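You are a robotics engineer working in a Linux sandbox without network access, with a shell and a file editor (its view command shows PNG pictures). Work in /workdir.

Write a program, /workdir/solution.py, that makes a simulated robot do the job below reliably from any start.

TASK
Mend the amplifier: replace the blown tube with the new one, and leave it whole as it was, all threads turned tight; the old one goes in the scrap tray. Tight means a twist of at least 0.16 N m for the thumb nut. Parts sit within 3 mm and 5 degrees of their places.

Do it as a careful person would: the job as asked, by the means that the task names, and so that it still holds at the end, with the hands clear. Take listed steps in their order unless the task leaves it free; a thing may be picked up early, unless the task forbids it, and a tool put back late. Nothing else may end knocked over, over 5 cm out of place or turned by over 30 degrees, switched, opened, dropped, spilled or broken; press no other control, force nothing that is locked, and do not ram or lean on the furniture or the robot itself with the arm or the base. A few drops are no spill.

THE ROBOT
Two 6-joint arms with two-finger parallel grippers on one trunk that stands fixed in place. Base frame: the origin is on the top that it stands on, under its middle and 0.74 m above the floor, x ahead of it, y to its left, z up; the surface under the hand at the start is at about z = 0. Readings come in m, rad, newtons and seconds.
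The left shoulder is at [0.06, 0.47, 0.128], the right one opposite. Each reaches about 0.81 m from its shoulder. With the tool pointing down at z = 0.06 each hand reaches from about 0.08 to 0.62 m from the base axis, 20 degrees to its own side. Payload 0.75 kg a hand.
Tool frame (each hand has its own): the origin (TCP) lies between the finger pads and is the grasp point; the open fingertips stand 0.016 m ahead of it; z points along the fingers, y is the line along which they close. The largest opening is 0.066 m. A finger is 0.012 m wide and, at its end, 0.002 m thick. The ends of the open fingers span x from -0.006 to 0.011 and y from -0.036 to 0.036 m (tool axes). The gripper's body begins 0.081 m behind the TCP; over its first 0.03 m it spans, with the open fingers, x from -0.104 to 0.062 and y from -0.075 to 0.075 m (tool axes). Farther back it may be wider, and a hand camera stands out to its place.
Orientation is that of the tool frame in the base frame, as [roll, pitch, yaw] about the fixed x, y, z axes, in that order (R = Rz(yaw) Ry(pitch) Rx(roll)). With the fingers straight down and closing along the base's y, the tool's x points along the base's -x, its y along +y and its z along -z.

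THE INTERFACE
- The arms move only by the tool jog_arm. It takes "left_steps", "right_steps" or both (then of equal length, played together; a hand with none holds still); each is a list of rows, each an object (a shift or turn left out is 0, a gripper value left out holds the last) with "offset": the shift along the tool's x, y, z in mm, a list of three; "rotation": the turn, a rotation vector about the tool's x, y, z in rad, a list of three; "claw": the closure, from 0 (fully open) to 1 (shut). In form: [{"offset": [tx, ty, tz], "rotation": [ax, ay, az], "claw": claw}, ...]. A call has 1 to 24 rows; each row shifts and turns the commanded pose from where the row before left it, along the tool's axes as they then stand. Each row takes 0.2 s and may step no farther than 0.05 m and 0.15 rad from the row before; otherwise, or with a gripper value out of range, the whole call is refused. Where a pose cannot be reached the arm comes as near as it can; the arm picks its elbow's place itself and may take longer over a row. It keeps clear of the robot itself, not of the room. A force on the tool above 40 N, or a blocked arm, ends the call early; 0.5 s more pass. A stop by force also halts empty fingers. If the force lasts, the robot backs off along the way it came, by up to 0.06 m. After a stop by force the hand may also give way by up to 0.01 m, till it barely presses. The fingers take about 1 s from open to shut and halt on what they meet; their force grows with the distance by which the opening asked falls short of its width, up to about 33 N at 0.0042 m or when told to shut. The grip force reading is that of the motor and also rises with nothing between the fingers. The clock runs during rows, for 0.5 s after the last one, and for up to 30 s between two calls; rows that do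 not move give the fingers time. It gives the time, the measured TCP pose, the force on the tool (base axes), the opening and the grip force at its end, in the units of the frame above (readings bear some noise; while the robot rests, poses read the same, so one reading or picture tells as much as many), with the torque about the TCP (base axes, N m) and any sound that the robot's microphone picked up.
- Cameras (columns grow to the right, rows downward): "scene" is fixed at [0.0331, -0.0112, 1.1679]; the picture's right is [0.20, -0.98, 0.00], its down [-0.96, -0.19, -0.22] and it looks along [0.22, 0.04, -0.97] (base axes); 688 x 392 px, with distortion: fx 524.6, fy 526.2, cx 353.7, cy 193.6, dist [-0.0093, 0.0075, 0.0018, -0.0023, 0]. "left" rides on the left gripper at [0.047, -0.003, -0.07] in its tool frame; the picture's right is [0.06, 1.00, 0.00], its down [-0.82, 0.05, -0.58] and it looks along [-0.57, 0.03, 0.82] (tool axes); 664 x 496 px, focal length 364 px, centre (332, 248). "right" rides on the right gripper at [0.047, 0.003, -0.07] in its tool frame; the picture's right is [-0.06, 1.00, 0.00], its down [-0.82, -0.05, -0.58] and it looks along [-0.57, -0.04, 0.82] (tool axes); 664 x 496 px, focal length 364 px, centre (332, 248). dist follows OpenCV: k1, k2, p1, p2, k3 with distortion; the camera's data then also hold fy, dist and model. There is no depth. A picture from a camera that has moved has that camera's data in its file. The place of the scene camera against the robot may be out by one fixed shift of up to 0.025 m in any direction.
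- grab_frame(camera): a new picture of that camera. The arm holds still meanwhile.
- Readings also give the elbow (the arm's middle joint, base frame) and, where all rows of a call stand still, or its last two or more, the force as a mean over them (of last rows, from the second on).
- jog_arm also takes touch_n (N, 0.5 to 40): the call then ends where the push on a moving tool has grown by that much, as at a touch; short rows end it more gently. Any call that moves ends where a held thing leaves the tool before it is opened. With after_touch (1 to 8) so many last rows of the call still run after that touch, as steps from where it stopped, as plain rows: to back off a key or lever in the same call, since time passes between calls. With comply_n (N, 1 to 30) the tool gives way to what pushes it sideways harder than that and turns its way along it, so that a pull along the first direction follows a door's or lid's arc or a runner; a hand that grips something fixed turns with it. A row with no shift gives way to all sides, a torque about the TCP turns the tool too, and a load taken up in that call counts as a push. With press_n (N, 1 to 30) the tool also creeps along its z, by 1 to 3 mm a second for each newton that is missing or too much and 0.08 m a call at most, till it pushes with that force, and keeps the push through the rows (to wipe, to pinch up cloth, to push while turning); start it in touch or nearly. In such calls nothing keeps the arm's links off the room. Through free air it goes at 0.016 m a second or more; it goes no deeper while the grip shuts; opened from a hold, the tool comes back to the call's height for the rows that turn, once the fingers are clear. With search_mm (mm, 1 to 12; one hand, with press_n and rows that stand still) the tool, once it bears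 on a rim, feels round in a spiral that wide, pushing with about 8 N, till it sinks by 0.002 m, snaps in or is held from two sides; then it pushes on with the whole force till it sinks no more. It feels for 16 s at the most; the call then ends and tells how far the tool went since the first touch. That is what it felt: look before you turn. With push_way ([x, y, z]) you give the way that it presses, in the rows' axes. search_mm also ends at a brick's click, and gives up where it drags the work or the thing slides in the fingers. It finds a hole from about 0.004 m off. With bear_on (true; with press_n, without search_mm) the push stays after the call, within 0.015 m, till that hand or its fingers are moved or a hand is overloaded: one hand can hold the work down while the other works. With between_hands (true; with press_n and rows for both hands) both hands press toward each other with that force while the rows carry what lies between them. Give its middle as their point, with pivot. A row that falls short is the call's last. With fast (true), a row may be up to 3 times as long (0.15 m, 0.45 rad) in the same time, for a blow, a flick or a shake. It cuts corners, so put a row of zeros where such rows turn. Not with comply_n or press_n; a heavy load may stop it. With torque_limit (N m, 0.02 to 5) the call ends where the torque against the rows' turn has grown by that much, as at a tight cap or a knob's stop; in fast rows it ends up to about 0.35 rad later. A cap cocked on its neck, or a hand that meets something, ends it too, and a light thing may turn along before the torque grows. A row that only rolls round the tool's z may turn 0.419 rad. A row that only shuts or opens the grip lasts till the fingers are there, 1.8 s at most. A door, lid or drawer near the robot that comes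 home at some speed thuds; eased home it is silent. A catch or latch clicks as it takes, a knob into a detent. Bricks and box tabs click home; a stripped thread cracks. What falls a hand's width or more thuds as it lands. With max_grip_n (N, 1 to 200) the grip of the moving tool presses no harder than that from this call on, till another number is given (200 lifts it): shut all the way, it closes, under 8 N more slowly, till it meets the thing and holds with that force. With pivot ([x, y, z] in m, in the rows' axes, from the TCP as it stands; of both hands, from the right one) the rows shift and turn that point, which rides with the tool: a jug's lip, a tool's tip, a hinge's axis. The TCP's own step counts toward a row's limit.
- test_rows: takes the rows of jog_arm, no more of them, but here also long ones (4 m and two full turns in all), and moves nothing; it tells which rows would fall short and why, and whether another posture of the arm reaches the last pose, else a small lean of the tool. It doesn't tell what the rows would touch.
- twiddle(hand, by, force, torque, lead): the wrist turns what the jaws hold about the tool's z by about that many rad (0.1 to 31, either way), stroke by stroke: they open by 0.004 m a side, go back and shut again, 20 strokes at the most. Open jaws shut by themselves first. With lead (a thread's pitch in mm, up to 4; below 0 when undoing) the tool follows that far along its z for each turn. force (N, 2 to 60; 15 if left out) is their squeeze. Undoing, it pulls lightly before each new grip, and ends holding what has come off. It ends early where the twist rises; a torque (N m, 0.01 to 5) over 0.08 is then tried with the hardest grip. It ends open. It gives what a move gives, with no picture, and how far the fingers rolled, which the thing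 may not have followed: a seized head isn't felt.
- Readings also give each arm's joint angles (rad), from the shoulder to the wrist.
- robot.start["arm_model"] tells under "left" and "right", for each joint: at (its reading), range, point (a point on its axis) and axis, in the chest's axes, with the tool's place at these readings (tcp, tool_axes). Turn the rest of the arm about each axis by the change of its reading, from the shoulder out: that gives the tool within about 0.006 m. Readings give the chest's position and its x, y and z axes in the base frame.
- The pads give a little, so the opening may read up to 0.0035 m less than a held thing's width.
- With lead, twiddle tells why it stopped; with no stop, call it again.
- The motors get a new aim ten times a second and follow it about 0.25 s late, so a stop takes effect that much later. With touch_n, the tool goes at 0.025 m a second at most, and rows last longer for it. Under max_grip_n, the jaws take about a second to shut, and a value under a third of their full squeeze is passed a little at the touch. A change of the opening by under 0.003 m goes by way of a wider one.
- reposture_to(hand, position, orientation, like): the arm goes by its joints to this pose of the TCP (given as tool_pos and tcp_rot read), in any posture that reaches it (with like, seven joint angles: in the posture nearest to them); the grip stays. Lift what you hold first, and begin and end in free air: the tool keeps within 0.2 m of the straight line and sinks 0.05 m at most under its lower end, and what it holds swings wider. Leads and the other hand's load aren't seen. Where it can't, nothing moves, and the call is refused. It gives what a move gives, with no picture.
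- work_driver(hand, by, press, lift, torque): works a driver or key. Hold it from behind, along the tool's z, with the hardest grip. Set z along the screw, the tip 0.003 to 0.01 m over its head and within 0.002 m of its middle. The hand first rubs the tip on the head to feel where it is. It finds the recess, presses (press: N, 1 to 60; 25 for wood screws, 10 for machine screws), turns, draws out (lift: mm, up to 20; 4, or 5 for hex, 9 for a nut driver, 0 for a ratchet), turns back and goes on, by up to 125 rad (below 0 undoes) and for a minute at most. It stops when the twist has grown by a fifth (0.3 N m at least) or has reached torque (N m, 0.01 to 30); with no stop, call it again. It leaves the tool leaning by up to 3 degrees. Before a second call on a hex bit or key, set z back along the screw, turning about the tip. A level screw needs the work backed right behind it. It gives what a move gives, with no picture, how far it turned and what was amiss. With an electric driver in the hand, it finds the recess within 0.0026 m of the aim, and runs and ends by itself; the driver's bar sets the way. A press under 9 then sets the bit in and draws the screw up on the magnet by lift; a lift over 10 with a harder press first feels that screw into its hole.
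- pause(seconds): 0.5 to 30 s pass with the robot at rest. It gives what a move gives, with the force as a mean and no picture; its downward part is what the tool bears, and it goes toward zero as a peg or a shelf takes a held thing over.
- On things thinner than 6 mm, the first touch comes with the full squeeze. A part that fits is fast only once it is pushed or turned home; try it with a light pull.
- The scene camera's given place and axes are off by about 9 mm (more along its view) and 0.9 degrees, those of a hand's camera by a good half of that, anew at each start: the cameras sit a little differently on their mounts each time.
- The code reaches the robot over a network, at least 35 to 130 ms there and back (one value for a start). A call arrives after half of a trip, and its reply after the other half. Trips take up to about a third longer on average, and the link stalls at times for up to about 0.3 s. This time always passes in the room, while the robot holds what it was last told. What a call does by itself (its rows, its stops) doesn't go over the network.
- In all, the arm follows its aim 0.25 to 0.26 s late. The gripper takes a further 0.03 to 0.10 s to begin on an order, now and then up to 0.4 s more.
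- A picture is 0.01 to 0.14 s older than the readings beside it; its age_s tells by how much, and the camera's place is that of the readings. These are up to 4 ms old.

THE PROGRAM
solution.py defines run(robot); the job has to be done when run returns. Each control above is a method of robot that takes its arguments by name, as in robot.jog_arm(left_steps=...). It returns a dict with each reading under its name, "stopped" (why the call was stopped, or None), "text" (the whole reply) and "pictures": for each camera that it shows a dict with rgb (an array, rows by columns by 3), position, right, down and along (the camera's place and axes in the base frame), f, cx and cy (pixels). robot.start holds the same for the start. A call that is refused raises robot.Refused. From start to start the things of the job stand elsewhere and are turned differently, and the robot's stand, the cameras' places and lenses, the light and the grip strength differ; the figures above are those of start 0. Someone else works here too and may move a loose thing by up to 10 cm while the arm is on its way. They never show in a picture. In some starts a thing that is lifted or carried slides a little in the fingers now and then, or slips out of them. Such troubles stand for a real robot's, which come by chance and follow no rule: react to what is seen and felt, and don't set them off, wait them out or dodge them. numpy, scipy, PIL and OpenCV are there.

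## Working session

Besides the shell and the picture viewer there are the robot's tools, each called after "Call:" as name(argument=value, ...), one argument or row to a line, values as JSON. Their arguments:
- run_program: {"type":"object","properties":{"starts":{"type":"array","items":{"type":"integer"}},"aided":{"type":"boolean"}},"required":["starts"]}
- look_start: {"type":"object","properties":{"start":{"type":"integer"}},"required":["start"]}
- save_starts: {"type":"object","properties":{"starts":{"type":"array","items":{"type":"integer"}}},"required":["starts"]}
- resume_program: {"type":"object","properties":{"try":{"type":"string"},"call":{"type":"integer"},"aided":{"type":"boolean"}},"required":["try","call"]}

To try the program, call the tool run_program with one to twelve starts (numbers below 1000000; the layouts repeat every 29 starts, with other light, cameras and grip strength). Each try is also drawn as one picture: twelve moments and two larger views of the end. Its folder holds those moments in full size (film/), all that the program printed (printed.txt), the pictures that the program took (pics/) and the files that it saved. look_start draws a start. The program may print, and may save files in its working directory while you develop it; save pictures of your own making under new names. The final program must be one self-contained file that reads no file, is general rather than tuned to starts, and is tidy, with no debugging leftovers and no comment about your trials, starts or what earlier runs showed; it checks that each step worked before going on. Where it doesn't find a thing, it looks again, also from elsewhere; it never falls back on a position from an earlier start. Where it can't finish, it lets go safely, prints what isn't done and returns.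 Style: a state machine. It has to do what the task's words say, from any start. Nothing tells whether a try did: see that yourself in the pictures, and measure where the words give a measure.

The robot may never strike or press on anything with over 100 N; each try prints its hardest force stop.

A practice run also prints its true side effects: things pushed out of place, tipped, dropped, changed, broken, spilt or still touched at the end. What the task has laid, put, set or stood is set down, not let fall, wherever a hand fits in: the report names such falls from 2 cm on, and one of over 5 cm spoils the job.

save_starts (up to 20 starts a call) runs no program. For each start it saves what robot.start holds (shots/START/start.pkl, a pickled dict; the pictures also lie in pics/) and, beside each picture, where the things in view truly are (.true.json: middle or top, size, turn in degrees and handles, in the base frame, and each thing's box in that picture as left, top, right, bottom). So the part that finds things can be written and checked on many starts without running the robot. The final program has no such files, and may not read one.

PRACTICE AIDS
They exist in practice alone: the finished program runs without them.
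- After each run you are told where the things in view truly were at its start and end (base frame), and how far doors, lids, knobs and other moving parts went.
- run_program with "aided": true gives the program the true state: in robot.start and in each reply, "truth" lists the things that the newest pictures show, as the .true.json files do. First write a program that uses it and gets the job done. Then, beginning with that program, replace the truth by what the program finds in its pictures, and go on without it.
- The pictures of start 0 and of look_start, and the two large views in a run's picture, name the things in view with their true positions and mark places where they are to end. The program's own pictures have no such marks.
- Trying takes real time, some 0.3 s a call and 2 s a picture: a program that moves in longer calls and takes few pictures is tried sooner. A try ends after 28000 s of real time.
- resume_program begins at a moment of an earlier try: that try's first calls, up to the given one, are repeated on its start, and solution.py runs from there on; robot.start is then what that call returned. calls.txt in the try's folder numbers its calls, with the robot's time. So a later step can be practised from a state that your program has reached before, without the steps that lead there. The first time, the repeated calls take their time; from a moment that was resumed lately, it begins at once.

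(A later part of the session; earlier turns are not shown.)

```bash
cd /workdir && cat src/80_job.py
```

```text
# ---------------------------------------------------------------- the job

class Job:
    """The state machine.  Each state is a method that returns the next one."""

    MOST_VISITS, MOST_TROUBLES = 14, 25
    TIGHT_TWIST = 0.22      # N m, as a mean over the last steps of the turn; 0.16 is asked
    STRAY = 0.12            # how far a loose thing may have been moved

    def __init__(self, robot):
        self.robot, self.bench = robot, Bench(robot)
        self.pilot = Pilot(self.bench)
        self.state, self.thing, self.surveyed = self.survey, None, False
        self.visits, self.setbacks = collections.Counter(), collections.Counter()
        self.troubles = []

    def step(self):
        self.visits[self.task] += 1
        try:
            if self.state != self.choose and self.tries >= self.MOST_VISITS:
                self.troubles.append(f'the step {self.state.__name__} keeps failing')
                self.state = self.give_up
            self.state = self.state()
        except (Trouble, self.robot.Refused) as trouble:
            self.troubles.append(str(trouble))
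            self.setbacks[self.task] += 1
            if self.thing:
                self.thing.mishaps += 1
            self.state = self.recover if len(self.troubles) < self.MOST_TROUBLES else self.give_up

    @property
    def task(self):
        return self.state.__name__, self.thing

    @property
    def tries(self):
        """How often this state has run for this thing before."""
        return self.visits[self.task] - 1

    def select(self, plans, complaint):
        """The first plan, or a later one if this state has met trouble with this thing before."""
        chosen = list(itertools.islice(plans, 1 + 2 * (self.setbacks[self.task] % 4)))
        if not chosen:
            raise Trouble(complaint)
        return chosen[-1]

    # ---- what to do next

    def pending(self):
        """What is left to do, in order, as (thing, what it needs)."""
        bench = self.bench
        work = []
        if not bench.new.seated:
            work = [(thing, 'taking off') for thing in (*bench.nuts, bench.cage) if not thing.parked]
            # A fallen nut that no hand could get at waits till the cage is off.
            work.sort(key=lambda job: not job[0].seated and self.setbacks['pick', job[0]] > 0)
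        if not bench.tray.contains(bench.old):
            work.append((bench.old, 'scrapping'))
        for thing in (bench.new, bench.cage, *bench.nuts[::-1]):
            if thing.holder or not thing.done:
                work.append((thing, 'fitting'))
        return work

    def choose(self):
        bench = self.bench
        if not self.surveyed:
            return self.survey
        self.thing = next((thing for thing in bench.things if thing.local is None), None)
        if self.thing:
            return self.find
        work = self.pending()
        if not work:
            return self.finish
        self.thing, need = next((job for job in work if job[0].holder), work[0])
        thing = self.thing
        if thing.holder:
            if thing.mishaps > 2 or not thing.sure:
                return self.set_aside
            if need == 'scrapping':
                return self.hand_over if next(self.tray_plans(), None) is None else self.scrap
            if need == 'fitting' and self.can_fit(thing.holder, inv(thing.local)):
                return {Nut: self.start_nut, Tube: self.plug_in, Cage: self.fit_cage}[type(thing)]
            return self.hand_over if thing is bench.new and not lengthwise(thing.local) else self.set_aside
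        if not thing.sure:
            return self.find
        if thing in bench.nuts and thing.seated:
            if need == 'taking off':
                return self.undo_nut if thing.to_undo > 0.11 else self.lift_nut
            return self.wind_nut if thing.to_wind > 0.11 else self.tighten_nut
        return self.pick

    def can_fit(self, arm, grasp):
        """Whether this arm, with this grasp, can put the thing in its place."""
        thing = self.thing
        seat = thing.seat_for(grasp)
        if arm is not thing.arm or seat is None:
            return False
        return arm.leeway(raised(self.bench.amplifier @ seat @ grasp, thing.ENTRY)) > -0.03

    # ---- looking

    def sight(self):
        """Seek the amplifier with the free hands' cameras, from high over the bench."""
        free = [arm for arm in self.bench.arms[::-1] if not arm.held]
        for share, arm in itertools.product((1.0, 0.6, 0.2), free):
            y = share * arm.shoulder[1]
            self.pilot.go(arm, hand_pose((0.22, y, 0.33), -np.sign(y) * math.pi / 2))
            if self.bench.look(arm, seek=True).exact:
                return
        raise Trouble('the amplifier is not in sight')

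    def survey(self):
        """Find the amplifier, calibrate both arms on it and note the tray and the new tube."""
        bench, views = self.bench, []
        bench.sighted = False
        if self.tries or not bench.overview(seek=True).exact:
            self.sight()
        for arm, side in ((bench.right, -1), (bench.left, 1)):
            arm.see_fingers(arm.view_of(self.robot.grab_frame(camera=arm.side)['pictures'][arm.side]))
            for heading in (0, 1.6, 3.0):
                place = apply(bench.amplifier, (0.04, 0.03 + 0.07 * side, 0.27))
                self.pilot.go(arm, hand_pose(place, -side * heading, -0.25))
                views.append(bench.look(arm))
            if sum(view.exact for view in views[-3:]) < 2:
                raise Trouble(f'the {arm.side} camera does not find the amplifier')
        self.pilot.stow(bench.left)
        views = [view for view in (*views, bench.overview()) if view.exact]
        for thing in (bench.tray, bench.new):
            bench.locate(thing, views, math.inf)
        for nut in bench.nuts:
            if norm(nut.arm.outward(nut.pose)) > norm(bench.other(nut.arm).outward(nut.pose)) + 0.15:
                nut.leave_to(bench.other(nut.arm))
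        self.surveyed = True
        return self.choose

    def sweep(self, thing):
        """Pictures that may show a thing: the scene camera's, then the hands' from place to place."""
        bench = self.bench
        for arm in bench.arms:
            self.pilot.stow(arm)
        last = bench.amplifier[:3, 3] if thing.local is None else thing.centre
        yield bench.overview()
        for point in sorted(table_grid((0, 0.5), (-0.4, 0.45), 0.16).reshape(-1, 3), key=lambda p: norm(p - last)):
            view = self.pilot.look_at(point + UP * (bench.floor(point) + 0.02), target=thing, distance=0.33)
            if view:
                yield view

    def inspect(self, thing):
        """Look at a thing from near by and from several sides, till its pose is sure."""
        views, headings = [], []

        def dislike(heading):
            return sum(3 * ramp(abs(wrap(heading - used)), 2.0, 0) for used in headings)

        for _ in range(5):
            view = self.pilot.look_at(thing.centre, target=thing, distance=thing.SIGHT, dislike=dislike)
            if not view:
                break
            headings.append(bearing(view.pose[:3, 2]))
            if self.bench.locate(thing, views[-1:] + [view], 0.02 if views else self.STRAY):
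                views.append(view)
            if len(headings) > len(views) + 1 or len(views) > 1 and (thing is not self.bench.new or thing.marked):
                break
        return len(views) > 1

    def find(self):
        thing = self.thing
        thing.sure = thing.local is not None and self.inspect(thing) or any(
            self.bench.locate(thing, [view], math.inf) and self.inspect(thing) for view in self.sweep(thing))
        if not thing.sure:
            raise Trouble(f'the {thing.name} is nowhere to be seen')
        return self.choose

    # ---- carrying

    def grasp_plans(self):
        """Arms and grasps that get at the thing, first those that serve to fit it; narrow ones only in need."""
        thing, arms, options = self.thing, self.bench.arms, []
        for arm, (cost, grasp) in itertools.product(arms, thing.grasps(thing.pose)):
            turning = norm(turn_of(inv(arm.pose) @ thing.pose @ grasp))
            detour = (arm is thing.arm) == (thing is self.bench.new and crosswise(grasp))
            options.append((cost + 0.3 * turning + 10 * (not self.can_fit(arm, grasp)) + 2 * detour, arm, grasp))
        rooms = {arm: self.bench.clearance(arm, thing, thing.gape, beside=[]) for arm in arms}
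        options.sort(key=lambda option: option[0])
        narrow, roomy = [], False
        for _, arm, grasp in options:
            room = self.pilot.room_down_to(arm, thing.pose @ grasp, rooms[arm])
            if room > Pilot.SNUG:
                roomy = True
                yield arm, grasp
            elif room > Pilot.BARE:
                narrow.append((room, arm, grasp))
        if thing.mishaps and not roomy:
            yield from (option[1:] for option in sorted(narrow, key=lambda option: -option[0]))

    def pick(self):
        bench, thing = self.bench, self.thing
        if thing.mishaps and not thing.seated and not self.inspect(thing):
            return self.find
        arm, grasp = self.select(self.grasp_plans(), f'no hand can get at the {thing.name}')
        planned = thing.pose @ grasp
        top = apply(thing.pose, thing.points)[:, 2].max()
        arm.open(thing.gape)
        self.pilot.go(arm, drawn_up(planned, top + 0.04 - planned[2, 3]))
        thing.sure = bench.locate(thing, [bench.look(arm)], self.STRAY * (not thing.seated))
        change = pose_step(inv(planned) @ thing.pose @ grasp)
        if not thing.sure or norm(change[3:]) > 8 * MM or norm(change[:3]) > 12 * DEG:
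            thing.sure &= norm(change[3:]) < 15 * MM
            return self.choose
        pose = thing.pose @ grasp
        arm.settle(arm.leaned(drawn_up(pose, top + 0.02 - pose[2, 3])), 2 * MM, tries=2)
        arm.settle(pose, 1 * MM, tries=3)
        if norm(arm.miss(pose)) > 5 * MM:
            raise Trouble(f'the hand does not get down to the {thing.name}')
        arm.grip()
        if thing.askew(grasp):
            thing.pose, thing.sure = thing.stood(thing.pose), False
        if abs(arm.width - thing.WIDTH) > (4 if thing.sure else 12) * MM:
            thing.sure = False
            raise Trouble(f'the fingers did not get the {thing.name}')
        lift = 0.11 if thing is bench.cage and bench.floor(thing.centre) else 0.028
        thing.hand_to(arm)
        arm.lag.doubt(0.008)
        arm.move(arm.leaned(drawn_up(pose, 0.018)), 4 * MM, free=False)
        arm.move(arm.leaned(drawn_up(pose, lift)), 0.012)
        if thing.sure:
            self.gauge()
        return self.choose

    def gauge(self, watcher=None):
        """Measure how the thing sits in the hand, if need be with the other hand's camera too."""
        views = [self.bench.look(arm) for arm in (self.thing.holder, watcher) if arm]
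        if not self.bench.gauge(self.thing, views):
            raise Trouble(f'the {self.thing.name} cannot be made out in the hand')

    def watch(self, point):
        """The free hand, its camera set on a point of the amplifier from the front left; or None."""
        amplifier = self.bench.amplifier
        view = self.pilot.look_at(apply(amplifier, point), target=self.thing,
                                  dislike=lambda heading: 2 * abs(wrap(heading - bearing(amplifier[:, 0]) + 0.8)))
        return view and self.bench.other(self.thing.holder)

    def hand_for(self, goal):
        """The hand's pose that holds the thing at a pose in the amplifier's frame."""
        return self.bench.amplifier @ goal @ inv(self.thing.local)

    def steady(self, goal, within, watcher=None):
        """Hold the thing at a pose in the amplifier's frame, correcting by sight."""
        thing, arm = self.thing, self.thing.holder
        for _ in range(4):
            arm.settle(self.hand_for(goal), 0.8 * within, thing.local[:3, 3])
            self.gauge(watcher)
            leaning = norm(turn_between(thing.pose[:3, 2], (self.bench.amplifier @ goal)[:3, 2]))
            if thing.offset(goal)[0] < within and leaning < 2 * DEG:
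                break

    def let_go(self, height):
        """Open, withdraw and see where the thing has come to rest."""
        thing, arm = self.thing, self.thing.holder
        arm.open(thing.OPENING)
        arm.rise(height, 0.012)
        thing.sure = self.bench.locate(thing, [self.bench.look(arm)])

    def spot_plans(self):
        """Free places, in the amplifier's frame, at which the thing's own arm can take it better later."""
        bench, thing, arm = self.bench, self.thing, self.thing.holder
        room, later = (bench.clearance(hand, thing, thing.OPENING, beside=[]) for hand in (arm, thing.arm))
        held = inv(thing.local)
        rest = thing.rest_for(held)
        if crosswise(held):
            grasps = [grasp for _, grasp in thing.grasps(rest) if thing.rest_for(grasp)[2, 2] > rest[2, 2] + 0.5]
        else:
            grasps = [grasp for cost, grasp in thing.grasps(np.eye(4)) if cost < 0.5 and self.can_fit(thing.arm, grasp)]

        def suits(pose):
            return self.pilot.allows(arm, raised(pose, 3 * MM) @ held, room) and (
                not grasps or any(self.pilot.allows(thing.arm, pose @ grasp, later) for grasp in grasps))

        for spot in bench.spots(thing):
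            poses = [spun(spot, yaw) @ rest for yaw in circle(1 if thing is bench.cage else 24)]
            poses.sort(key=lambda pose: norm(arm.inverse(pose @ held) - arm.joints))
            yield from (inv(bench.amplifier) @ pose for pose in itertools.islice(filter(suits, poses), 1))

    def set_aside(self):
        """Stand the held thing on a free spot."""
        thing, arm = self.thing, self.thing.holder
        self.bench.overview()
        spot = self.select(self.spot_plans(), f'there is no free place for the {thing.name}')
        self.pilot.go(arm, self.hand_for(raised(spot, 0.03)))
        if thing.sure and thing.mishaps < 5 and self.bench.gauge(thing, [self.bench.look(arm)]):
            self.steady(raised(spot, 7 * MM), 2.5 * MM)
            arm.lower(self.hand_for(raised(spot, 7 * MM)), 0.022)
        else:
            arm.lower(arm.pose, arm.pose[2, 3] - spot[2, 3])
        self.let_go(0.05)
        thing.parked = thing.sure and thing.upright
        if thing is self.bench.new:
            thing.sure &= thing.marked
        return self.choose

    # ---- tubes

    def meeting_plans(self):
        """Poses of the holding hand, high over the bench, and grasps by which the other can take the tube."""
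        bench, tube, giver = self.bench, self.thing, self.thing.holder
        taker, room = bench.other(giver), bench.clearance(giver, tube, tube.OPENING, tube, beside=[])

        def way_out(pose):
            return [backed(pose, distance) for distance in (0, 0.035, 0.07)]

        def reaches(arm, pose):
            return all(arm.leeway(step) > 0.15 for step in way_out(pose))

        options = []
        for x, y, z, way, lean, spin in itertools.product(
                (0.16, 0.22, 0.28), (-0.06, 0, 0.06), (0.2, 0.27), (-0.5, 0, 0.5), (0.55, 0.8, 1.05), circle(12)):
            axis = level(bearing(taker.shoulder - giver.shoulder) + way + math.pi / 2)
            pose = spun(frame(turn(axis * lean * (1 if crosswise(tube.local) else -1)), (x, y, z)), spin) @ inv(tube.local)
            if reaches(giver, pose):
                options.append((3 * z + pose[2, 2] + abs(way) / 2 + abs(lean - 0.8) + abs(x - 0.22) + abs(y), pose))
        options.sort(key=lambda option: option[0])
        for grasp in tube.second_grasps():
            poses = (pose for _, pose in options if reaches(taker, pose @ tube.local @ grasp)
                     and min(map(room, way_out(pose))) > Pilot.AMPLE)
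            for pose in itertools.islice(poses, 0, 15, 5):
                near = bench.clearance(taker, tube, tube.OPENING, beside=giver.solids(pose))
                if min(map(near, way_out(pose @ tube.local @ grasp))) > 0.012:
                    yield pose, grasp

    def hand_over(self):
        """Pass the tube to the other hand, which takes it by its other end."""
        bench, tube, giver = self.bench, self.thing, self.thing.holder
        taker = bench.other(giver)
        if not tube.marked:
            tube.local = spun(tube.local, bearing((inv(tube.local) @ giver.mount())[:3, 3]))
        pose, grasp = self.select(self.meeting_plans(), f'the hands cannot pass the {tube.name}')
        self.pilot.go(giver, pose)
        self.gauge()
        taker.open(tube.OPENING)
        self.pilot.travel(taker, backed(tube.pose @ grasp, 0.07))
        for distance in (0.048, 0):
            if not bench.gauge(tube, [bench.look(taker, at_other_hand=True)], sideways=4):
                raise Trouble(f'the {taker.side} camera does not find the {tube.name}')
            taker.settle(backed(tube.pose @ grasp, distance), 1.5 * MM, tries=2)
        taker.grip()
        leaving = giver if abs(taker.width - tube.WIDTH) < 4 * MM else taker
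        tube.hand_to(bench.other(leaving))
        leaving.open(tube.OPENING)
        leaving.move(backed(leaving.pose, 0.06), 0.012)
        self.gauge()
        return self.choose

    def tray_plans(self):
        """Poses, in the amplifier's frame, in which the held tube lies nearly flat in the tray."""
        bench, tube, arm = self.bench, self.thing, self.thing.holder
        room, held = bench.clearance(arm, tube, tube.OPENING, tube, beside=[]), inv(tube.local)
        options = []
        for heading, slope, spin in itertools.product(circle(24), range(0, 46, 3), (0, math.pi)):
            pose = spun(flat_pose(0, 0, heading) @ frame(turn([0, (slope - 90) * DEG, 0])), spin - heading_of(held))
            pose = shifted(pose, -apply(pose, tube.middle))
            pose = raised(pose, TRAY_FLOOR - apply(pose, tube.points)[:, 2].min())
            options += [(slope / 10 + abs(math.sin(heading)) + abs(ahead) / 30 + spin / 10,
                         bench.tray.pose @ shifted(pose, level(heading) * ahead * MM)) for ahead in (0, 10, 20, -10)]
        for _, pose in sorted(options, key=lambda option: option[0]):
            if self.pilot.allows(arm, pose @ held, room):
                yield inv(bench.amplifier) @ pose

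    def scrap(self):
        """Lay the blown tube in the tray, while the other hand's camera watches."""
        bench, tube, arm = self.bench, self.thing, self.thing.holder
        scene, complaint = bench.overview(), 'the hand cannot get into the scrap tray'
        for thing in (bench.tray, bench.new):
            bench.locate(thing, [scene], self.STRAY)
        place, planned = self.select(self.tray_plans(), complaint), bench.tray.centre
        self.pilot.go(arm, self.hand_for(raised(place, 0.06)))
        view = self.pilot.look_at(planned, target=bench.tray, distance=Tray.SIGHT) or bench.look(arm)
        if not bench.locate(bench.tray, [view], self.STRAY) and view.share(corners(bench.tray.obstacle())) > 0.5:
            bench.tray.local = None
            raise Trouble('the scrap tray is not in sight')
        if norm(bench.tray.centre - planned) > 0.015:
            return self.choose
        self.gauge()
        pose = self.hand_for(raised(self.select(self.tray_plans(), complaint), 7 * MM))
        arm.settle(pose, 3 * MM, tries=2)
        arm.lower(pose, 0.022)
        arm.open(arm.width + 8 * MM)
        arm.rise(0.09)
        self.pilot.stow(bench.other(arm))
        self.pilot.stow(arm)
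        lying = turn_between(tube.pose[:3, 2], tube.pose[:3, 2] * [1, 1, 0])
        tube.pose = swung(tube.pose, lying, apply(tube.pose, UP * 0.012))
        tube.sure = bench.locate(tube, [bench.overview()], 0.05)
        return self.choose

    def plug_in(self):
        """Press the new tube into its socket, red stripe to red mark.  The other hand watches later tries."""
        tube, arm = self.thing, self.thing.holder
        if not tube.near_seat(0.012, 0.05):
            self.pilot.go(arm, self.hand_for(raised(tube.seat, 0.045)))
            tube.marked = False
            self.gauge()
            if not self.can_fit(arm, inv(tube.local)):
                return self.choose
        over = raised(shifted(tube.seat, self.grope()), tube.ENTRY)
        watcher = self.watch((-0.02, 0, DECK + 0.04)) if self.tries > 1 else None
        self.steady(over, 0.8 * MM, watcher)
        arm.sounds = ''
        arm.lower(self.hand_for(over), tube.ENTRY + 0.008)
        if self.tries and not tube.near_seat(4 * MM, 8 * MM):
            arm.press(12, search_mm=3)
            self.gauge(watcher)
        for force in (12, 18):
            if tube.near_seat(4 * MM, 8 * MM) and 'snap' not in arm.sounds:
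                arm.press(force)
        self.gauge(watcher)
        if tube.seated:
            self.let_go(0.045)
        else:
            arm.move(raised(arm.pose, 0.012), 4 * MM, free=False)
        return self.choose

    # ---- cage

    def fit_cage(self):
        """Lower the cage over the tubes till the studs come through its flange."""
        cage, arm = self.thing, self.thing.holder
        if not cage.near_seat(0.012, 0.12):
            self.pilot.go(arm, self.hand_for(raised(cage.seat, 0.11)))
        watcher = self.watch((-0.02, 0.1, DECK + 0.02))
        if cage.offset(cage.seat)[1] > 0.06:
            self.steady(raised(cage.seat, 0.1), 3 * MM, watcher)
        over = raised(shifted(cage.seat, self.grope()), cage.ENTRY)
        self.steady(over, 1 * MM, watcher)
        arm.lower(self.hand_for(over), cage.ENTRY + 0.01)
        self.gauge(watcher)
        if cage.seated:
            self.let_go(0.05)
        else:
            arm.move(self.hand_for(over), 4 * MM, free=False)
        return self.choose

    def grope(self):
        """A small shift that differs from try to try."""
        return level(2.4 * self.tries) * 0.7 * MM * math.sqrt(max(self.tries - 1, 0))

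    # ---- thumb nuts

    def straddle(self, deeper=0.0):
        """Put the open fingers round the nut on its stud, leaning away from the cage."""
        bench, nut, arm = self.bench, self.thing, self.thing.arm
        grasps = (nut.grasp(nut.heading, tilt) for tilt in range(nut.tilt, 30))
        grasp = next((grasp for grasp in grasps if self.can_fit(arm, grasp)), None)
        if grasp is None:
            raise Trouble(f'the {nut.name} is out of reach')

        def pose():
            return frame((bench.amplifier @ nut.seat)[:3, :3], nut.pose[:3, 3]) @ grasp

        if norm(arm.miss(pose())) > 0.015:
            arm.open(nut.OPENING)
            self.pilot.go(arm, raised(pose(), 0.03))
        nut.sure = bench.locate(nut, [bench.look(arm)])
        if not nut.seated:
            raise Trouble(f'the {nut.name} is not on its stud')
        gap = nut.offset(nut.seat)[1]
        seen = THREAD_TURNS - gap / THREAD_PITCH
        nut.turns = np.clip(nut.turns, seen - 2, seen + 2)
        arm.settle(raised(pose(), -np.clip(gap, 0, deeper)), 1 * MM, tries=3)
        return arm

    def spin(self, turns, squeeze):
        """Turn the nut on or back by this much, in six strokes at most; stop if the hand creeps off it."""
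        nut, arm, way = self.thing, self.thing.arm, np.sign(turns)
        goal, roll = nut.turns + turns, 0.0
        for _ in range(6):
            angle = np.clip((goal - nut.turns) * math.tau, -2 * nut.swing, 2 * nut.swing)
            arm.stroke(way * nut.swing - angle - roll, angle, squeeze)
            roll, made = way * nut.swing, angle / math.tau * (arm.width > nut.WIDTH / 2)
            nut.turns, nut.pose = nut.turns + made, raised(nut.pose, -made * THREAD_PITCH)
            if abs(goal - nut.turns) < 0.1 or not made or arm.pose[2, 3] - nut.pose[2, 3] > 26.5 * MM:
                break
        arm.play([arm.opening(nut.OPENING)] + arm.roll_rows(-roll))

    def undo_nut(self):
        """Break the nut loose and turn it back, but not off the end of its thread."""
        nut = self.thing
        self.straddle()
        if nut.tight:
            nut.tight = False
            self.spin(-3 / 8, HARD)
        else:
            self.spin(-nut.to_undo, LIGHT)
        return self.choose

    def lift_nut(self):
        """A last, short stroke and a light pull: the nut comes along, or needs more."""
        nut, arm = self.thing, self.straddle()
        arm.stroke(nut.swing, -nut.swing, FIRM)
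        arm.grip()
        start = arm.pose
        nut.hand_to(arm)
        for height in (4 * MM, 8 * MM, 12 * MM):
            arm.move(raised(start, height), 4 * MM, free=False)
            if arm.miss(raised(start, height))[2] > (4.5 * MM if arm.force[2] < -6 else 7 * MM):
                break
        if self.bench.gauge(nut, [self.bench.look(arm)]) and not nut.near_seat(8 * MM, 0.01):
            nut.turns = 0
            arm.rise(0.015)
        else:
            arm.move(start, 4 * MM, free=False)
            arm.open(nut.OPENING)
        return self.choose

    def start_nut(self):
        """Set the held nut on its stud and turn it into the thread."""
        nut, arm = self.thing, self.thing.holder
        seat = nut.seat_for(inv(nut.local))
        if not nut.near_seat(0.012, 0.04):
            self.pilot.go(arm, self.hand_for(raised(seat, 0.03)))
            self.gauge()
        over = raised(shifted(seat, self.grope()), nut.ENTRY)
        self.steady(over, 0.9 * MM)
        arm.lower(self.hand_for(over), 0.02)
        self.gauge()
        if nut.near_seat(2.5 * MM, 7.8 * MM):
            nut.hand_to(None)
            nut.turns = nut.swing / math.tau
            arm.play([dict(claw=1.0)] + arm.roll_rows(nut.swing), max_grip_n=LIGHT)
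            arm.open(nut.OPENING)
            arm.play(arm.roll_rows(-nut.swing))
        else:
            arm.move(self.hand_for(over), 4 * MM, free=False)
        return self.choose

    def wind_nut(self):
        """Turn the nut down to a little short of the flange."""
        self.straddle(deeper=1 * MM)
        self.spin(self.thing.to_wind, LIGHT)
        return self.choose

    def tighten_nut(self):
        """Turn on in small steps with a hard grip till the twist is well over what is asked."""
        nut, arm = self.thing, self.straddle()
        arm.stroke(-nut.swing, 0, HARD)
        start, twists, most, turned = arm.pose, [0.0] * 8, 0.0, 0.0
        while turned < 2 * nut.swing and most < self.TIGHT_TWIST and norm(arm.miss(start)) < 5 * MM:
            angle = 0.1 if twists[-1] < 0.1 else 0.03
            arm.play(arm.roll_rows(angle) + [{}] * 2)
            twists.append(arm.twist)
            most, turned = max(most, np.mean(twists[-8:])), turned + angle
        arm.open(nut.OPENING)
        arm.play(arm.roll_rows(nut.swing - turned))
        arm.rise(0.03, 0.01)
        nut.sure = self.bench.locate(nut, [self.bench.look(arm)])
        nut.tight = most > 0.9 * self.TIGHT_TWIST and nut.near_seat(3 * MM, 2.5 * MM)
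        return self.choose

    # ---- endings

    def withdraw(self, arm):
        """Lift a hand out of whatever it is in, letting go of all but a thing that it carries."""
        if not arm.held or arm.held.seated:
            arm.open(max(arm.width, min(arm.width + 0.012, 0.04)))
        if arm.pose[2, 3] < 0.22:
            arm.rise(0.04, 0.008)

    def recover(self):
        """Free the hands and make sure that the amplifier is where it is taken to be."""
        bench = self.bench
        for arm in bench.arms:
            self.withdraw(arm)
        if self.surveyed:
            bench.calibration.set_amplifier(bench.amplifier, 2 * MM)
            if not (bench.overview(seek=True).exact or any(bench.look(arm).exact for arm in bench.arms)):
                self.sight()
        return self.choose

    def finish(self):
        for arm in self.bench.arms:
            self.pilot.stow(arm)
        print('The amplifier is mended and the blown tube is in the scrap tray.')

    def give_up(self):
        """Put down what is held, clear the hands and tell what is not done."""
        for arm in self.bench.arms:
            try:
                if arm.held:
                    arm.lower(arm.pose, arm.pose[2, 3])
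                    arm.open(arm.held.OPENING)
                self.withdraw(arm)
                self.pilot.stow(arm)
            except (Trouble, self.robot.Refused) as trouble:
                print(f'The {arm.side} hand could not be cleared: {trouble}.')
        print(f'Stopped because {self.troubles[-1]}.')
        for thing, need in self.pending():
            print(f'Not done: {need} the {thing.name}.')


def run(robot):
    job = Job(robot)
    while job.state:
        job.step()
```

```bash
cd /workdir && cat src/50_things.py src/60_bench.py
```

```text
# ---------------------------------------------------------------- loose things

def tipped(angles, count):
    return [turn(level(way) * angle * DEG) for angle in angles for way in circle(count)]


def tilt_of(grasp):
    return math.atan2(-grasp[2, 0], -grasp[2, 2])


def heading_of(grasp):
    return wrap(bearing(grasp[:3, 1]) - math.pi / 2)


def crosswise(grasp):
    return grasp[2, 2] > -0.5


def lengthwise(grasp):
    return grasp[2, 2] < -math.cos(10 * DEG)


class Thing:
    """A loose thing.  Its pose is kept in the frame of the hand that holds it, else of the amplifier."""

    COLOUR, LEAST_SCORE, SIGHT, REACH = 'grey', 0.5, 0.19, 0.53
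    RESTS = [np.eye(3)]     # the turns in which it is sought
    TILTS = (0,)            # degrees at which it rests on a flat surface

    def __init__(self, name, solids, arm, seat=None, seated=True):
        self.name, self.solids, self.arm, self.seat = name, solids, arm, seat
        self.points = filling(solids)
        self.middle = (self.points.min(0) + self.points.max(0)) / 2
        self.local, self.sure = (seat, True) if seated else (None, False)
        self.holder, self.parked = None, False
        self.mishaps = 0    # since it last changed hands

    @property
    def parent(self):
        return self.holder.pose if self.holder else self.arm.calibration.amplifier

    @property
    def pose(self):
        return self.parent @ self.local

    @pose.setter
    def pose(self, pose):
        self.local = inv(self.parent) @ pose

    @property
    def centre(self):
        return apply(self.pose, self.middle)

    @property
    def upright(self):
        return self.pose[2, 2] > math.cos(10 * DEG)

    @property
    def gape(self):
        """How wide the fingers open for it: a fallen thing may lie in a narrow place."""
        return self.OPENING if self.upright else min(self.OPENING, 38 * MM)

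    def hand_to(self, arm):
        pose = self.pose
        if self.holder:
            self.holder.held = None
        self.holder, self.pose, self.mishaps = arm, pose, 0
        if arm:
            arm.held, self.local = self, self.centred()

    def centred(self):
        """Its pose in the hand, with its axis midway between the fingers."""
        axis, foot = self.local[:3, 2:].T
        return frame(turn(turn_between(axis, axis * [1, 0, 1])) @ self.local[:3, :3], foot * [1, 0, 1])

    def offset(self, goal):
        """How far the foot is beside, and how far above, a pose in the amplifier's frame."""
        foot = self.points[self.points[:, 2] < 1 * MM]
        gaps = apply(self.pose, foot) - apply(self.arm.calibration.amplifier @ goal, foot)
        return norm(gaps.mean(0)[:2]), gaps[:, 2].max()

    def near_seat(self, beside, above):
        return self.sure and self.upright and all(np.less(self.offset(self.seat), (beside, above)))

    def obstacle(self):
        return placed(self.solids, self.pose)

    def seat_for(self, grasp):
        """Its place in the amplifier if it can be fitted with this grasp, else None."""
        return self.seat

    def askew(self, grasp):
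        """Whether the fingers will turn it in some unknown way as they close."""
        return False

    def rest_for(self, grasp):
        """How it is put down with this grasp: upright if the hand can tilt so far, else by quarter turns."""
        tilt = tilt_of(grasp)
        left = tilt - np.sign(tilt) * math.pi / 2 * ((abs(tilt) + 30 * DEG) // (math.pi / 2))
        rotation = turn(level(heading_of(grasp) + math.pi / 2) * (tilt - np.clip(left, -43 * DEG, 52 * DEG)))
        return frame(rotation, -UP * (self.points @ rotation[2]).min())

    def settled(self, pose):
        """The pose with the tilt of a flat rest, and on the table if near it; None if it leans on something."""
        lean = turn_between(UP, pose[:3, 2])
        change = min((tilt * DEG - math.acos(np.clip(pose[2, 2], -1, 1)) for tilt in self.TILTS), key=abs)
        pose = swung(pose, unit(lean) * change, apply(pose, self.middle))
        gap = apply(pose, self.points)[:, 2].min()
        return raised(pose, -gap * (gap < 8 * MM)) if abs(change) < 10 * DEG else None

    def twins(self, pose):
        """Poses that are easily mistaken for this one."""
        return []

    def resembles(self, view, pose):
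        """Whether the colours inside the outline suit."""
        return True

    def study(self, views, moved):
        """Read from the pictures what its outline does not tell."""

    @staticmethod
    def headings(pose, steepest):
        """Headings, in a round thing's frame, with the slopes at which the fingers would close."""
        first = bearing(pose[2]) if abs(pose[2, 2]) < math.cos(5 * DEG) else 0.0
        slopes = [(heading, abs(pose[2, :3] @ level(heading + math.pi / 2))) for heading in first + circle(24)]
        return [(heading, slope) for heading, slope in slopes if slope < steepest]

    def grasps(self, pose):
        """Its holds with their costs, each raised till the fingertips clear what it lies on."""
        tips, floor, back = corners(finger_solids(self.gape)), apply(pose, self.points)[:, 2].min(), inv(pose)
        found = []
        for cost, hold in self.holds(pose):
            lift = max(floor + 3 * MM - apply(pose @ hold, tips)[:, 2].min(), 0)
            if lift < 9 * MM:
                found.append((cost, back @ drawn_up(pose @ hold, lift)))
        return found


class Nut(Thing):
    COLOUR, LEAST_SCORE, WIDTH, OPENING, ROOM, ENTRY = 'brass', 0.55, 23 * MM, 34 * MM, 7 * MM, 16 * MM
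    RESTS, TILTS = [np.eye(3)] + tipped((47, 90), 12) + tipped((180,), 1), (0, 47, 90, 180)
    HAND_TILTS = (15, 21, 0, -20, 35, 48, -42, 70, -70, 90, -90, 115, -115, 138, -132, 160, -160, 180)
    REACH = 0.57
    turns, tight = THREAD_TURNS, True
    heading, tilt, swing = 0.0, 15, math.pi / 2     # how the hand stands on it, and rolls to either side

    @property
    def seated(self):
        return self.near_seat(3.5 * MM, 9 * MM)

    @property
    def done(self):
        return self.tight

    @property
    def to_undo(self):
        """The turns that are left before the last, short stroke that frees it."""
        return self.turns + 1 / 8 - self.swing / math.tau

    @property
    def to_wind(self):
        """The turns that are left before it may meet the flange."""
        return THREAD_TURNS - 1 / 4 - self.turns

    def leave_to(self, arm):
        """Let the arm from across the cage turn it, in shorter strokes."""
        seat = arm.calibration.amplifier @ self.seat
        side = np.sign(arm.outward(seat) @ seat[:3, 1])
        self.arm, self.heading, self.tilt, self.swing = arm, side * math.pi / 4, 21, math.pi / 4

    @staticmethod
    def grasp(heading, tilt):
        """Near upright the nut lies on the wrist's axis, to be turned; else in the middle of the pads."""
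        return hand_pose((0, 0, 11.5 * MM), heading, tilt * DEG) @ frame(None, (-4.5 * MM * (abs(tilt) > 30), 0, -11 * MM))

    def stood(self, pose):
        """The upright pose that takes about the same room."""
        return frame(None, np.r_[apply(pose, self.middle)[:2], apply(pose, self.points)[:, 2].min()])

    def holds(self, pose):
        """By the rim, best so that it can be stood up; in need, any way round."""
        for (heading, _), tilt in itertools.product(self.headings(pose, 0.1), self.HAND_TILTS):
            grasp = self.grasp(heading, tilt)
            yield abs(tilt - self.tilt) / 20 + 6 * (1 - self.rest_for(grasp)[2, 2]), grasp
        for heading, tilt in itertools.product(circle(24), (15, 0, 30, -15, 45, -30)):
            grasp = inv(pose) @ self.stood(pose) @ self.grasp(heading, tilt)
            if self.askew(grasp):
                yield 40 + 2 * abs(grasp[2, 1]) + abs(tilt) / 30, grasp

    def askew(self, grasp):
        return abs(grasp[2, 1]) > 0.1

    def seat_for(self, grasp):
        suits = self.tilt - 9 < tilt_of(grasp) / DEG < 30 and not self.askew(grasp)
        return spun(self.seat, self.heading - heading_of(grasp)) if suits else None


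class Tube(Thing):
    LEAST_SCORE, WIDTH, OPENING, ROOM, ENTRY = 0.48, 29.5 * MM, 46 * MM, 35 * MM, 16 * MM
    RESTS, TILTS = [np.eye(3)] + tipped((30,), 12) + tipped((92,), 24), (0, 92)
    WHITENESS = (0, 0.28)   # of the dome
    marked = True           # whether the stripe's side is known

    @property
    def seated(self):
        return self.near_seat(4 * MM, 5 * MM)

    @property
    def done(self):
        return self.seated and self.marked and abs(split(self.local)[1]) < 3.5 * DEG

    @staticmethod
    def by_glass(heading, tilt=0):
        return hand_pose((0, 0, 60 * MM), heading, tilt * DEG) @ frame(None, (-2 * MM, 0, -6 * MM))

    @staticmethod
    def across(heading, tilt, height=21):
        return hand_pose((0, 0, height * MM), heading, tilt * DEG) @ frame(None, (-4 * MM, 0, -5 * MM))

    def holds(self, pose):
        """The best hold is along the glass, with the camera on the stripe's side; the next is across the base."""
        for heading, slope in self.headings(pose, 0.55):
            awkward = 20 * max(slope - 0.1, 0)
            yield awkward + 1.5 * abs(wrap(heading)), self.by_glass(heading)
            for tilt in (18, -18, 30, -30, 45, -45):
                yield awkward + 9 + abs(tilt) / 40, self.by_glass(heading, tilt)
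            for sign, tilt, height in itertools.product((1, -1), (90, 80, 105, 120), (21, 42, 62)):
                yield awkward + height / 3.5 + abs(tilt - 90) / 30, self.across(heading, sign * tilt, height)

    def second_grasps(self):
        """Grasps on the end that the holding hand leaves free, the best first."""
        if crosswise(inv(self.local)):
            return [self.by_glass(heading) for heading in sorted(circle(18), key=abs)]
        return [self.across(heading, tilt) for heading in sorted(circle(8), key=abs) for tilt in (-90, 90)]

    def seat_for(self, grasp):
        suits = self.marked and lengthwise(grasp) and abs(heading_of(grasp)) < 50 * DEG and grasp[2, 3] < 80 * MM
        return self.seat if suits else None

    def twins(self, pose):
        return [swung(pose, UP * math.pi, apply(pose, self.middle))] if abs(pose[2, 2]) < 0.2 else []

    def resembles(self, view, pose):
        dome = view.cover([self.solids[-1].moved(pose)], 0) > view.hidden
        return dome.sum() < 50 or self.WHITENESS[0] <= view.maps['white'][dome].mean() <= self.WHITENESS[1]

    def study(self, views, moved):
        """Turn the pose about its axis so that the red stripe is where the pictures show it."""
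        self.marked &= not moved
        angles = circle(180)
        normals = -np.array([level(a) for a in angles])
        points = normals[:, None] * 15.8 * MM + UP * np.array([18, 21, 24])[:, None] * MM
        for view in views:
            eye = apply(inv(self.pose), view.pose[:3, 3])
            pixels = view.project(apply(self.pose, points))
            sight = eye - points[:, 1]
            facing = ((unit(sight[:, :2]) * normals[:, :2]).sum(1) > 0.3) & ((unit(sight) * normals).sum(1) > 0.08)
            r, g, _ = np.moveaxis(sample(view.image, pixels).mean(1) + 10, 1, 0)
            red = np.log(r / g)
            ridge = (red - np.maximum(np.roll(red, 7), np.roll(red, -7))) * (facing & view.shows(pixels).all(1))
            if ridge.max() > 0.18 and norm(eye) < 0.35:
                weights = (ridge - ridge.max() / 2).clip(0) * (abs(wrap(angles - angles[ridge.argmax()])) < 0.2)
                self.pose, self.marked = spun(self.pose, bearing(-weights @ normals)), True


class BlownTube(Tube):
    WHITENESS = (0.18, 1)


class Cage(Thing):
    COLOUR, WIDTH, OPENING, ROOM, ENTRY = 'dark', 6.3 * MM, 36 * MM, 45 * MM, 16 * MM
    RESTS, SIGHT = [turn(UP * yaw / 2) for yaw in circle(18)], 0.3

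    @property
    def seated(self):
        return self.near_seat(3.5 * MM, 3.5 * MM)

    done = seated

    def offset(self, goal):
        holes = np.array([(0, STUD_Y, 0), (0, -STUD_Y, 0)])
        gaps = apply(self.pose, holes) - apply(self.arm.calibration.amplifier @ goal, holes)
        return norm(gaps[:, :2], axis=1).max(), gaps[:, 2].max()

    def holds(self, pose):
        yield 0, hand_pose((0, 0, 120.5 * MM), math.pi / 2)


class Tray(Thing):
    COLOUR = 'yellow'
    RESTS, SIGHT = Cage.RESTS, 0.26

    def obstacle(self):
        return placed(TRAY_WALLS, self.pose)

    def study(self, views, moved):
        self.pose = flat_pose(*self.pose[:2, 3], bearing(self.pose[:, 0]))

    def contains(self, thing):
        return (self.local is not None and thing.sure and not thing.holder
                and all(abs(apply(inv(self.pose), thing.centre)) < (0.055, 0.035, 0.052)))


# ---------------------------------------------------------------- the bench

class TableMap:
    """Where the table was seen bare, and where the leaflets stand."""

    PITCH = 2.5 * MM

    def __init__(self):
        self.grid = table_grid((-0.15, 0.7), (-0.7, 0.7), self.PITCH)
        self.bare, self.ever_bare, self.paper = np.zeros((3, *self.grid.shape[:2]), bool)

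    def cells(self, points):
        return (points[..., :2] - self.grid[0, 0, :2]) / self.PITCH

    def read(self, layer, points):
        row, column = np.moveaxis(self.cells(points).round().clip(0, np.subtract(layer.shape, 1)).astype(int), -1, 0)
        return layer[row, column]

    def cover(self, solids, eye=100 * UP, margin=0):
        """The cells that these solids hide from an eye."""
        mask = np.zeros(self.bare.shape, np.uint8)
        for solid in solids:
            shadow = eye + (solid.points - eye) * eye[2] / np.maximum(eye[2] - solid.points[:, 2:], 0.02)
            paint_hull(mask, self.cells(shadow)[:, ::-1], margin + round(solid.radius / self.PITCH))
        return mask > 0

    def room(self, free):
        """Each cell's distance from the nearest one that is not free."""
        return cv2.distanceTransform(free.astype(np.uint8), cv2.DIST_L2, 5) * self.PITCH

    def note(self, view, solids):
        eye, pixels = view.pose[:3, 3], view.project(self.grid)
        seen = view.shows(pixels) & (norm(self.grid - eye, axis=-1) < 3 * eye[2])
        green = seen & (sample(view.maps['green'], pixels) > 0.5)
        seen &= ~self.cover(solids, eye, 3)
        self.bare = green | self.bare & ~seen
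        self.ever_bare |= green
        self.paper |= seen & (sample(view.maps['white'], pixels) > 0.5)

    def leaflet_room(self):
        """Each cell's distance from the leaflets and from the unknown at the map's rim."""
        paper = cv2.GaussianBlur((self.paper & ~self.ever_bare).astype(np.float32), (0, 0), 0.02 / self.PITCH) > 0.4
        _, patch, stats, _ = cv2.connectedComponentsWithStats(paper.astype(np.uint8))
        paper &= stats[patch, 4] > (0.08 / self.PITCH) ** 2
        return self.room(~paper & (abs(self.grid).max(2) < 0.64))


@functools.lru_cache
def hand_points(millimetres):
    """Points of the fingers at this opening, and of the skin of the gripper's body."""
    body = filling(GRIPPER, 0.011)
    skin = np.min([solid.distance(body) for solid in GRIPPER], axis=0) > -5 * MM
    return filling(finger_solids(millimetres * MM, whole=True), 0.01), body[skin]


class Bench:
    """What is known of the things on the table, and the looks that keep it true."""

    def __init__(self, robot):
        self.robot, self.calibration, self.table = robot, Calibration(), TableMap()
        self.arms = self.left, self.right = [Arm(robot, side, self.calibration) for side in ('left', 'right')]
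        self.nuts = [Nut(f'{arm.side} thumb nut', NUT, arm, NUT_SEATS[arm.side]) for arm in self.arms]
        self.cage = Cage('cage', CAGE, self.right, CAGE_SEAT)
        self.old = BlownTube('blown tube', TUBE, self.right, TUBE_SEAT)
        self.new = Tube('new tube', TUBE, self.right, TUBE_SEAT, seated=False)
        self.tray = Tray('scrap tray', TRAY, self.left, seated=False)
        self.things = [*self.nuts, self.cage, self.old, self.new, self.tray]
        self.sighted = False

    @property
    def amplifier(self):
        return self.calibration.amplifier

    def other(self, arm):
        return self.left if arm is self.right else self.right

    # ---- solids

    def fitted(self):
        """The loose things that now count as parts of the amplifier."""
        return [thing for thing in (*self.nuts, self.cage)
                if thing.seated and not thing.holder and (thing is self.cage or thing.tight)]

    def landmarks(self, without=None):
        """The amplifier as it now is, in its own frame."""
        parts = [solid for thing in self.fitted() if thing is not without for solid in placed(thing.solids, thing.local)]
        studs = [solid for nut in self.nuts if not nut.seated for solid in placed(STUD, nut.seat)]
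        return CHASSIS + ([] if self.cage.near_seat(0.02, 0.03) else UNDER_CAGE) + studs + parts

    def loose(self, without=None):
        left_out = [without, *self.fitted()]
        if self.cage.near_seat(0.02, 0.03):
            left_out += [tube for tube in (self.old, self.new) if tube.seated]
        return [solid for thing in self.things if thing not in left_out and thing.local is not None
                for solid in thing.obstacle()]

    def solids(self, without=None):
        return placed(self.landmarks(without), self.amplifier) + TRUNK + self.loose(without)

    def floor(self, point):
        return DECK * (CHASSIS[0].distance(apply(inv(self.amplifier), point * [1, 1, 0] + UP * DECK / 2)) < 0)

    # ---- looks

    def align(self, view, camera, least_score=0.5):
        """Correct the calibration by the amplifier's outline; camera(x) is the camera's pose."""
        others = placed(TRUNK + self.loose(), inv(self.amplifier))
        view.exact = self.calibration.update(
            view, self.landmarks(), lambda x: inv(flat_pose(*x[:3])) @ camera(x), least_score, others=others)
        view.pose = camera(self.calibration.x)

    def seek(self, view, camera):
        """Seek the amplifier anew.  The things beside it stay where they are."""
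        before = self.calibration.x.copy(), self.calibration.cov.copy()
        beside = [(thing, thing.pose) for thing in self.things
                  if thing.local is not None and not thing.holder and not self.floor(thing.centre)]
        for pose in amplifier_guesses(view, self.landmarks()):
            self.calibration.set_amplifier(pose, 0.02)
            self.align(view, camera, 0.6)
            if view.exact:
                self.sighted = True
                break
            self.calibration.x, self.calibration.cov = map(np.copy, before)
        for thing, pose in beside:
            thing.pose = pose

    def take_in(self, view, camera, seek):
        if self.sighted:
            self.align(view, camera)
        if seek and not view.exact:
            self.seek(view, camera)

    def look(self, arm, at_other_hand=False, seek=False):
        """A picture of a hand's camera."""
        view = arm.view_of(self.robot.grab_frame(camera=arm.side)['pictures'][arm.side])
        view.hidden = view.cover(placed(finger_solids(arm.width, whole=True), arm.pose)
                                 + ([] if at_other_hand else self.other(arm).solids()), 4)
        self.take_in(view, lambda x: arm.forward(arm.joints + arm.offsets(x)) @ arm.mount(x), seek)
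        if self.sighted and not seek:
            self.table.note(view, self.solids() + self.other(arm).solids())
        return view

    def overview(self, seek=False):
        """A picture of the scene camera, which the trunk helps to place as long as the amplifier cannot."""
        view = View(self.robot.grab_frame(camera='scene')['pictures']['scene'])
        stated, arms = view.pose, self.left.solids() + self.right.solids()

        def camera(x):
            return stated @ step_pose(x[self.calibration.index['scene']])

        view.pose = camera(self.calibration.x)
        view.hidden = view.cover(arms, 5)
        if not self.sighted:
            self.calibration.update(view, TRUNK, camera, 0.55)
            view.pose = camera(self.calibration.x)
        self.take_in(view, camera, seek)
        if view.exact and not seek:
            self.table.note(view, self.solids() + arms)
        return view

    def guesses(self, thing, views, others, within):
        """Poses in which the thing would explain patches of its colour, the likeliest first."""
        warm = ('brass', 'yellow')
        alike = [s for s in others if s.colour != 'red' and (s.colour in warm) == (thing.COLOUR in warm)]
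        size = norm(thing.points - thing.middle, axis=1).max()
        shifts = table_grid((-0.5, 0.51), (-0.5, 0.51), 1 / 16).reshape(-1, 3) * size
        found = []
        for view in views:
            mask = (view.maps[thing.COLOUR] > 0.5) & (view.hidden + view.cover(alike, 2) == 0)
            mask = cv2.morphologyEx(mask.astype(np.uint8), cv2.MORPH_OPEN, np.ones((3, 3)))
            for (area, pixel), floor in itertools.product(blobs(mask, 12)[:30], (0, DECK)):
                at = view.on_plane(pixel, floor + thing.middle[2])
                share = area * (norm(at - view.pose[:3, 3]) / size / view.focal) ** 2
                strayed = thing.local is not None and norm((at - thing.centre)[:2]) > within + size / 2
                if strayed or not (0.15 < share < 4 and -0.15 < at[0] < 0.56 and abs(at[1]) < 0.56):
                    continue
                near = [s for s in others if s.distance(at) < size + 0.1]
                for rest in thing.RESTS:
                    height = floor + (rest @ thing.middle)[2] - (thing.points @ rest[2]).min()
                    centre = view.on_plane(pixel, height)
                    borne = self.floor(centre + shifts) == floor
                    if borne.any():
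                        pose = frame(rest, centre - rest @ thing.middle)
                        merit = merits(views, thing.solids, pose, shifts[borne], near)
                        found.append((merit.max() + 0.05 * (rest[2, 2] > 0.99), shifted(pose, shifts[borne][merit.argmax()])))
        return [pose for merit, pose in sorted(found, key=lambda guess: -guess[0])[:6] if merit > 0.2]

    def stands_out(self, thing, pose, view, others):
        """Whether most of the thing is in the picture, with the table or known things round it."""
        solids, scale = placed(thing.solids, pose), view.focal / norm(pose[:3, 3] - view.pose[:3, 3])
        ring = view.cover(solids, int(3 + 0.012 * scale)) > view.cover(solids, int(1 + 4 * MM * scale)) + view.hidden
        return (view.share(apply(pose, thing.points)) > 0.5 and ring.any()
                and np.maximum(view.maps['green'], view.cover(others, 1))[ring].mean() > 0.6)

    def locate(self, thing, views, within=0.0):
        """Find a thing at rest where it was, or within this distance of there."""
        others, found = self.solids(thing), []

        def weigh(guess, moved, askew=False):
            flat, shown = thing.settled(guess), views
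            start, turns = (guess, (6 + 8 * askew,) * 3) if askew or flat is None else (flat, (1, 1, 6))
            if len(views) > 3:
                shown = sorted(views, key=lambda view: view.merits(thing.solids, start, np.zeros((1, 3)), others))[-3:]
            fit = fit_thing(shown, thing.solids, start, turns, (4, 4, 2), others)
            if (fit.score < thing.LEAST_SCORE or fit.merit < 0.2 + 0.1 * moved or fit.count < 12
                    or not thing.resembles(shown[-1], fit.pose)):
                return
            if not moved or (min(s.distance(apply(fit.pose, thing.middle)) for s in others) > -4 * MM
                             and any(self.stands_out(thing, fit.pose, view, others) for view in shown)):
                favour = -0.12 if askew else 0.1 * (start[2, 2] > 0.99)
                found.append((fit.score + fit.merit + favour - 0.12 * moved, fit, moved))
                found.sort(key=lambda entry: -entry[0])

        if thing.local is not None:
            weigh(thing.pose, False)
            for twin in thing.twins(thing.pose):
                weigh(twin, True)
        if within and not any(fit.score > 0.8 for _, fit, _ in found):
            for guess in self.guesses(thing, views, others, within):
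                weigh(guess, True)
        if within and found and found[0][1].score < 0.75:
            weigh(found[0][1].pose, found[0][2], askew=True)
        if found:
            _, fit, moved = found[0]
            thing.pose = fit.pose
            thing.study(views, moved)
        return bool(found)

    def gauge(self, thing, views, sideways=0.7):
        """Measure how a held thing sits in the fingers, between which it may have slid or turned."""
        hand, others, found = thing.holder.pose, self.solids(thing), []
        pads = np.array([3, 0, 8]) * MM
        for swing, slide, wide in ((0, 0, 1), (0, 0, 2.5), (0, 10, 2), (14, 0, 2), (-14, 0, 2),
                                   (28, 0, 2), (-28, 0, 2), (0, 22, 2)):
            slid = drawn_up(hand, -slide * MM) @ swung(thing.centred(), (0, swing * DEG, 0), pads)
            guess = slid if wide > 1 else thing.pose
            fit = fit_thing(views, thing.solids, guess, (1 + wide, 3.5 * wide, 1 + wide),
                            (sideways + 2 * wide, sideways, sideways + 2 * wide), others, hand, tries=round(3 * wide))
            found.append((fit.score + fit.merit - 0.05 * wide - 0.002 * (abs(swing) + 2 * slide), fit))
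            if fit.score > 0.8:
                break
        fit = max(found, key=lambda entry: entry[0])[1]
        if fit.score < thing.LEAST_SCORE or fit.count < 12:
            return False
        thing.pose = fit.pose
        thing.study(views, moved=False)
        return True

    # ---- room

    def clearance(self, arm, without=None, width=None, load=None, beside=None):
        """A function that tells, for a pose of the hand, how far the arm stays from all else.

        beside are solids that stand in for the other arm.
        """
        solids = self.solids(without) + (self.other(arm).solids() if beside is None else beside)
        fingers, body = hand_points(round((width or arm.width) / MM))
        tips = np.vstack([fingers, apply(load.local, load.points)]) if load else fingers
        allowance = np.r_[np.full(len(tips), 6 * MM), np.zeros(len(body)), np.full(6, -0.04)]
        allowance[:len(fingers)] *= ramp(fingers[:, 2], -0.04, 0)
        clutter = np.r_[np.zeros(len(tips)), np.full(len(body) + 6, 0.024)]
        hand, table, leaflets = np.vstack([fingers, body]), self.table, self.table.leaflet_room()

        def room(pose):
            points = np.vstack([apply(pose, tips), apply(pose, body), np.linspace(*arm.links(arm.inverse(pose))[1:], 6)])
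            least = np.minimum(points[:, 2] - clutter * ~table.read(table.ever_bare, points),
                               np.maximum(table.read(leaflets, points), points[:, 2] - 0.27))
            for solid in solids:
                near = ((points - solid.middle) ** 2).sum(1) < (solid.size + 0.07) ** 2
                least[near] = np.minimum(least[near], solid.distance(points[near]))
            return min((least + allowance).min(), arm.own_room(pose, hand))
        return room

    def spots(self, thing):
        """Poses in which a held thing can stand free on the table or the deck, the handiest first."""
        table, (body, *rest) = self.table, self.solids(thing)
        deck = table.room(table.cover([body])) > 4 * MM
        taken = table.cover(rest) | table.cover(self.loose(thing), margin=8)
        room = table.room((table.bare & ~table.cover([body], margin=1) | deck) & ~taken)
        stride, yaws = (6, circle(12)) if thing is self.cage else (2, [0.0])
        cells = table.grid[::stride, ::stride][room[::stride, ::stride] > 0.015]
        cells[:, 2] = self.floor(cells)
        reaches = [norm(cells[:, :2] - arm.shoulder[:2], axis=1) for arm in (thing.arm, thing.holder)]
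        effort = (norm(cells - thing.pose[:3, 3], axis=1) + 0.5 * reaches[0] * (thing is self.cage)
                  + 3 * sum(abs(reach - reach.clip(0.24, thing.REACH)) for reach in reaches)
                  + 0.4 * ramp(norm(cells, axis=1), 0.15, 0.09))
        costs = []
        for yaw in yaws:
            least = table.read(room, cells[:, None] + apply(flat_pose(0, 0, yaw), thing.points)).min(1)
            costs.append(np.where(least > 7 * MM, effort + 0.05 * abs(yaw) - 0.25 * ramp(least, 0, thing.ROOM), np.inf))
        costs = np.array(costs)
        for apart in np.linspace(0.012, 0.06, 50):
            if not np.isfinite(costs).any():
                return
            k, i = np.unravel_index(costs.argmin(), costs.shape)
            yield flat_pose(*cells[i, :2], yaws[k], cells[i, 2])
            costs[k, norm(cells - cells[i], axis=1) < apart] = np.inf
```

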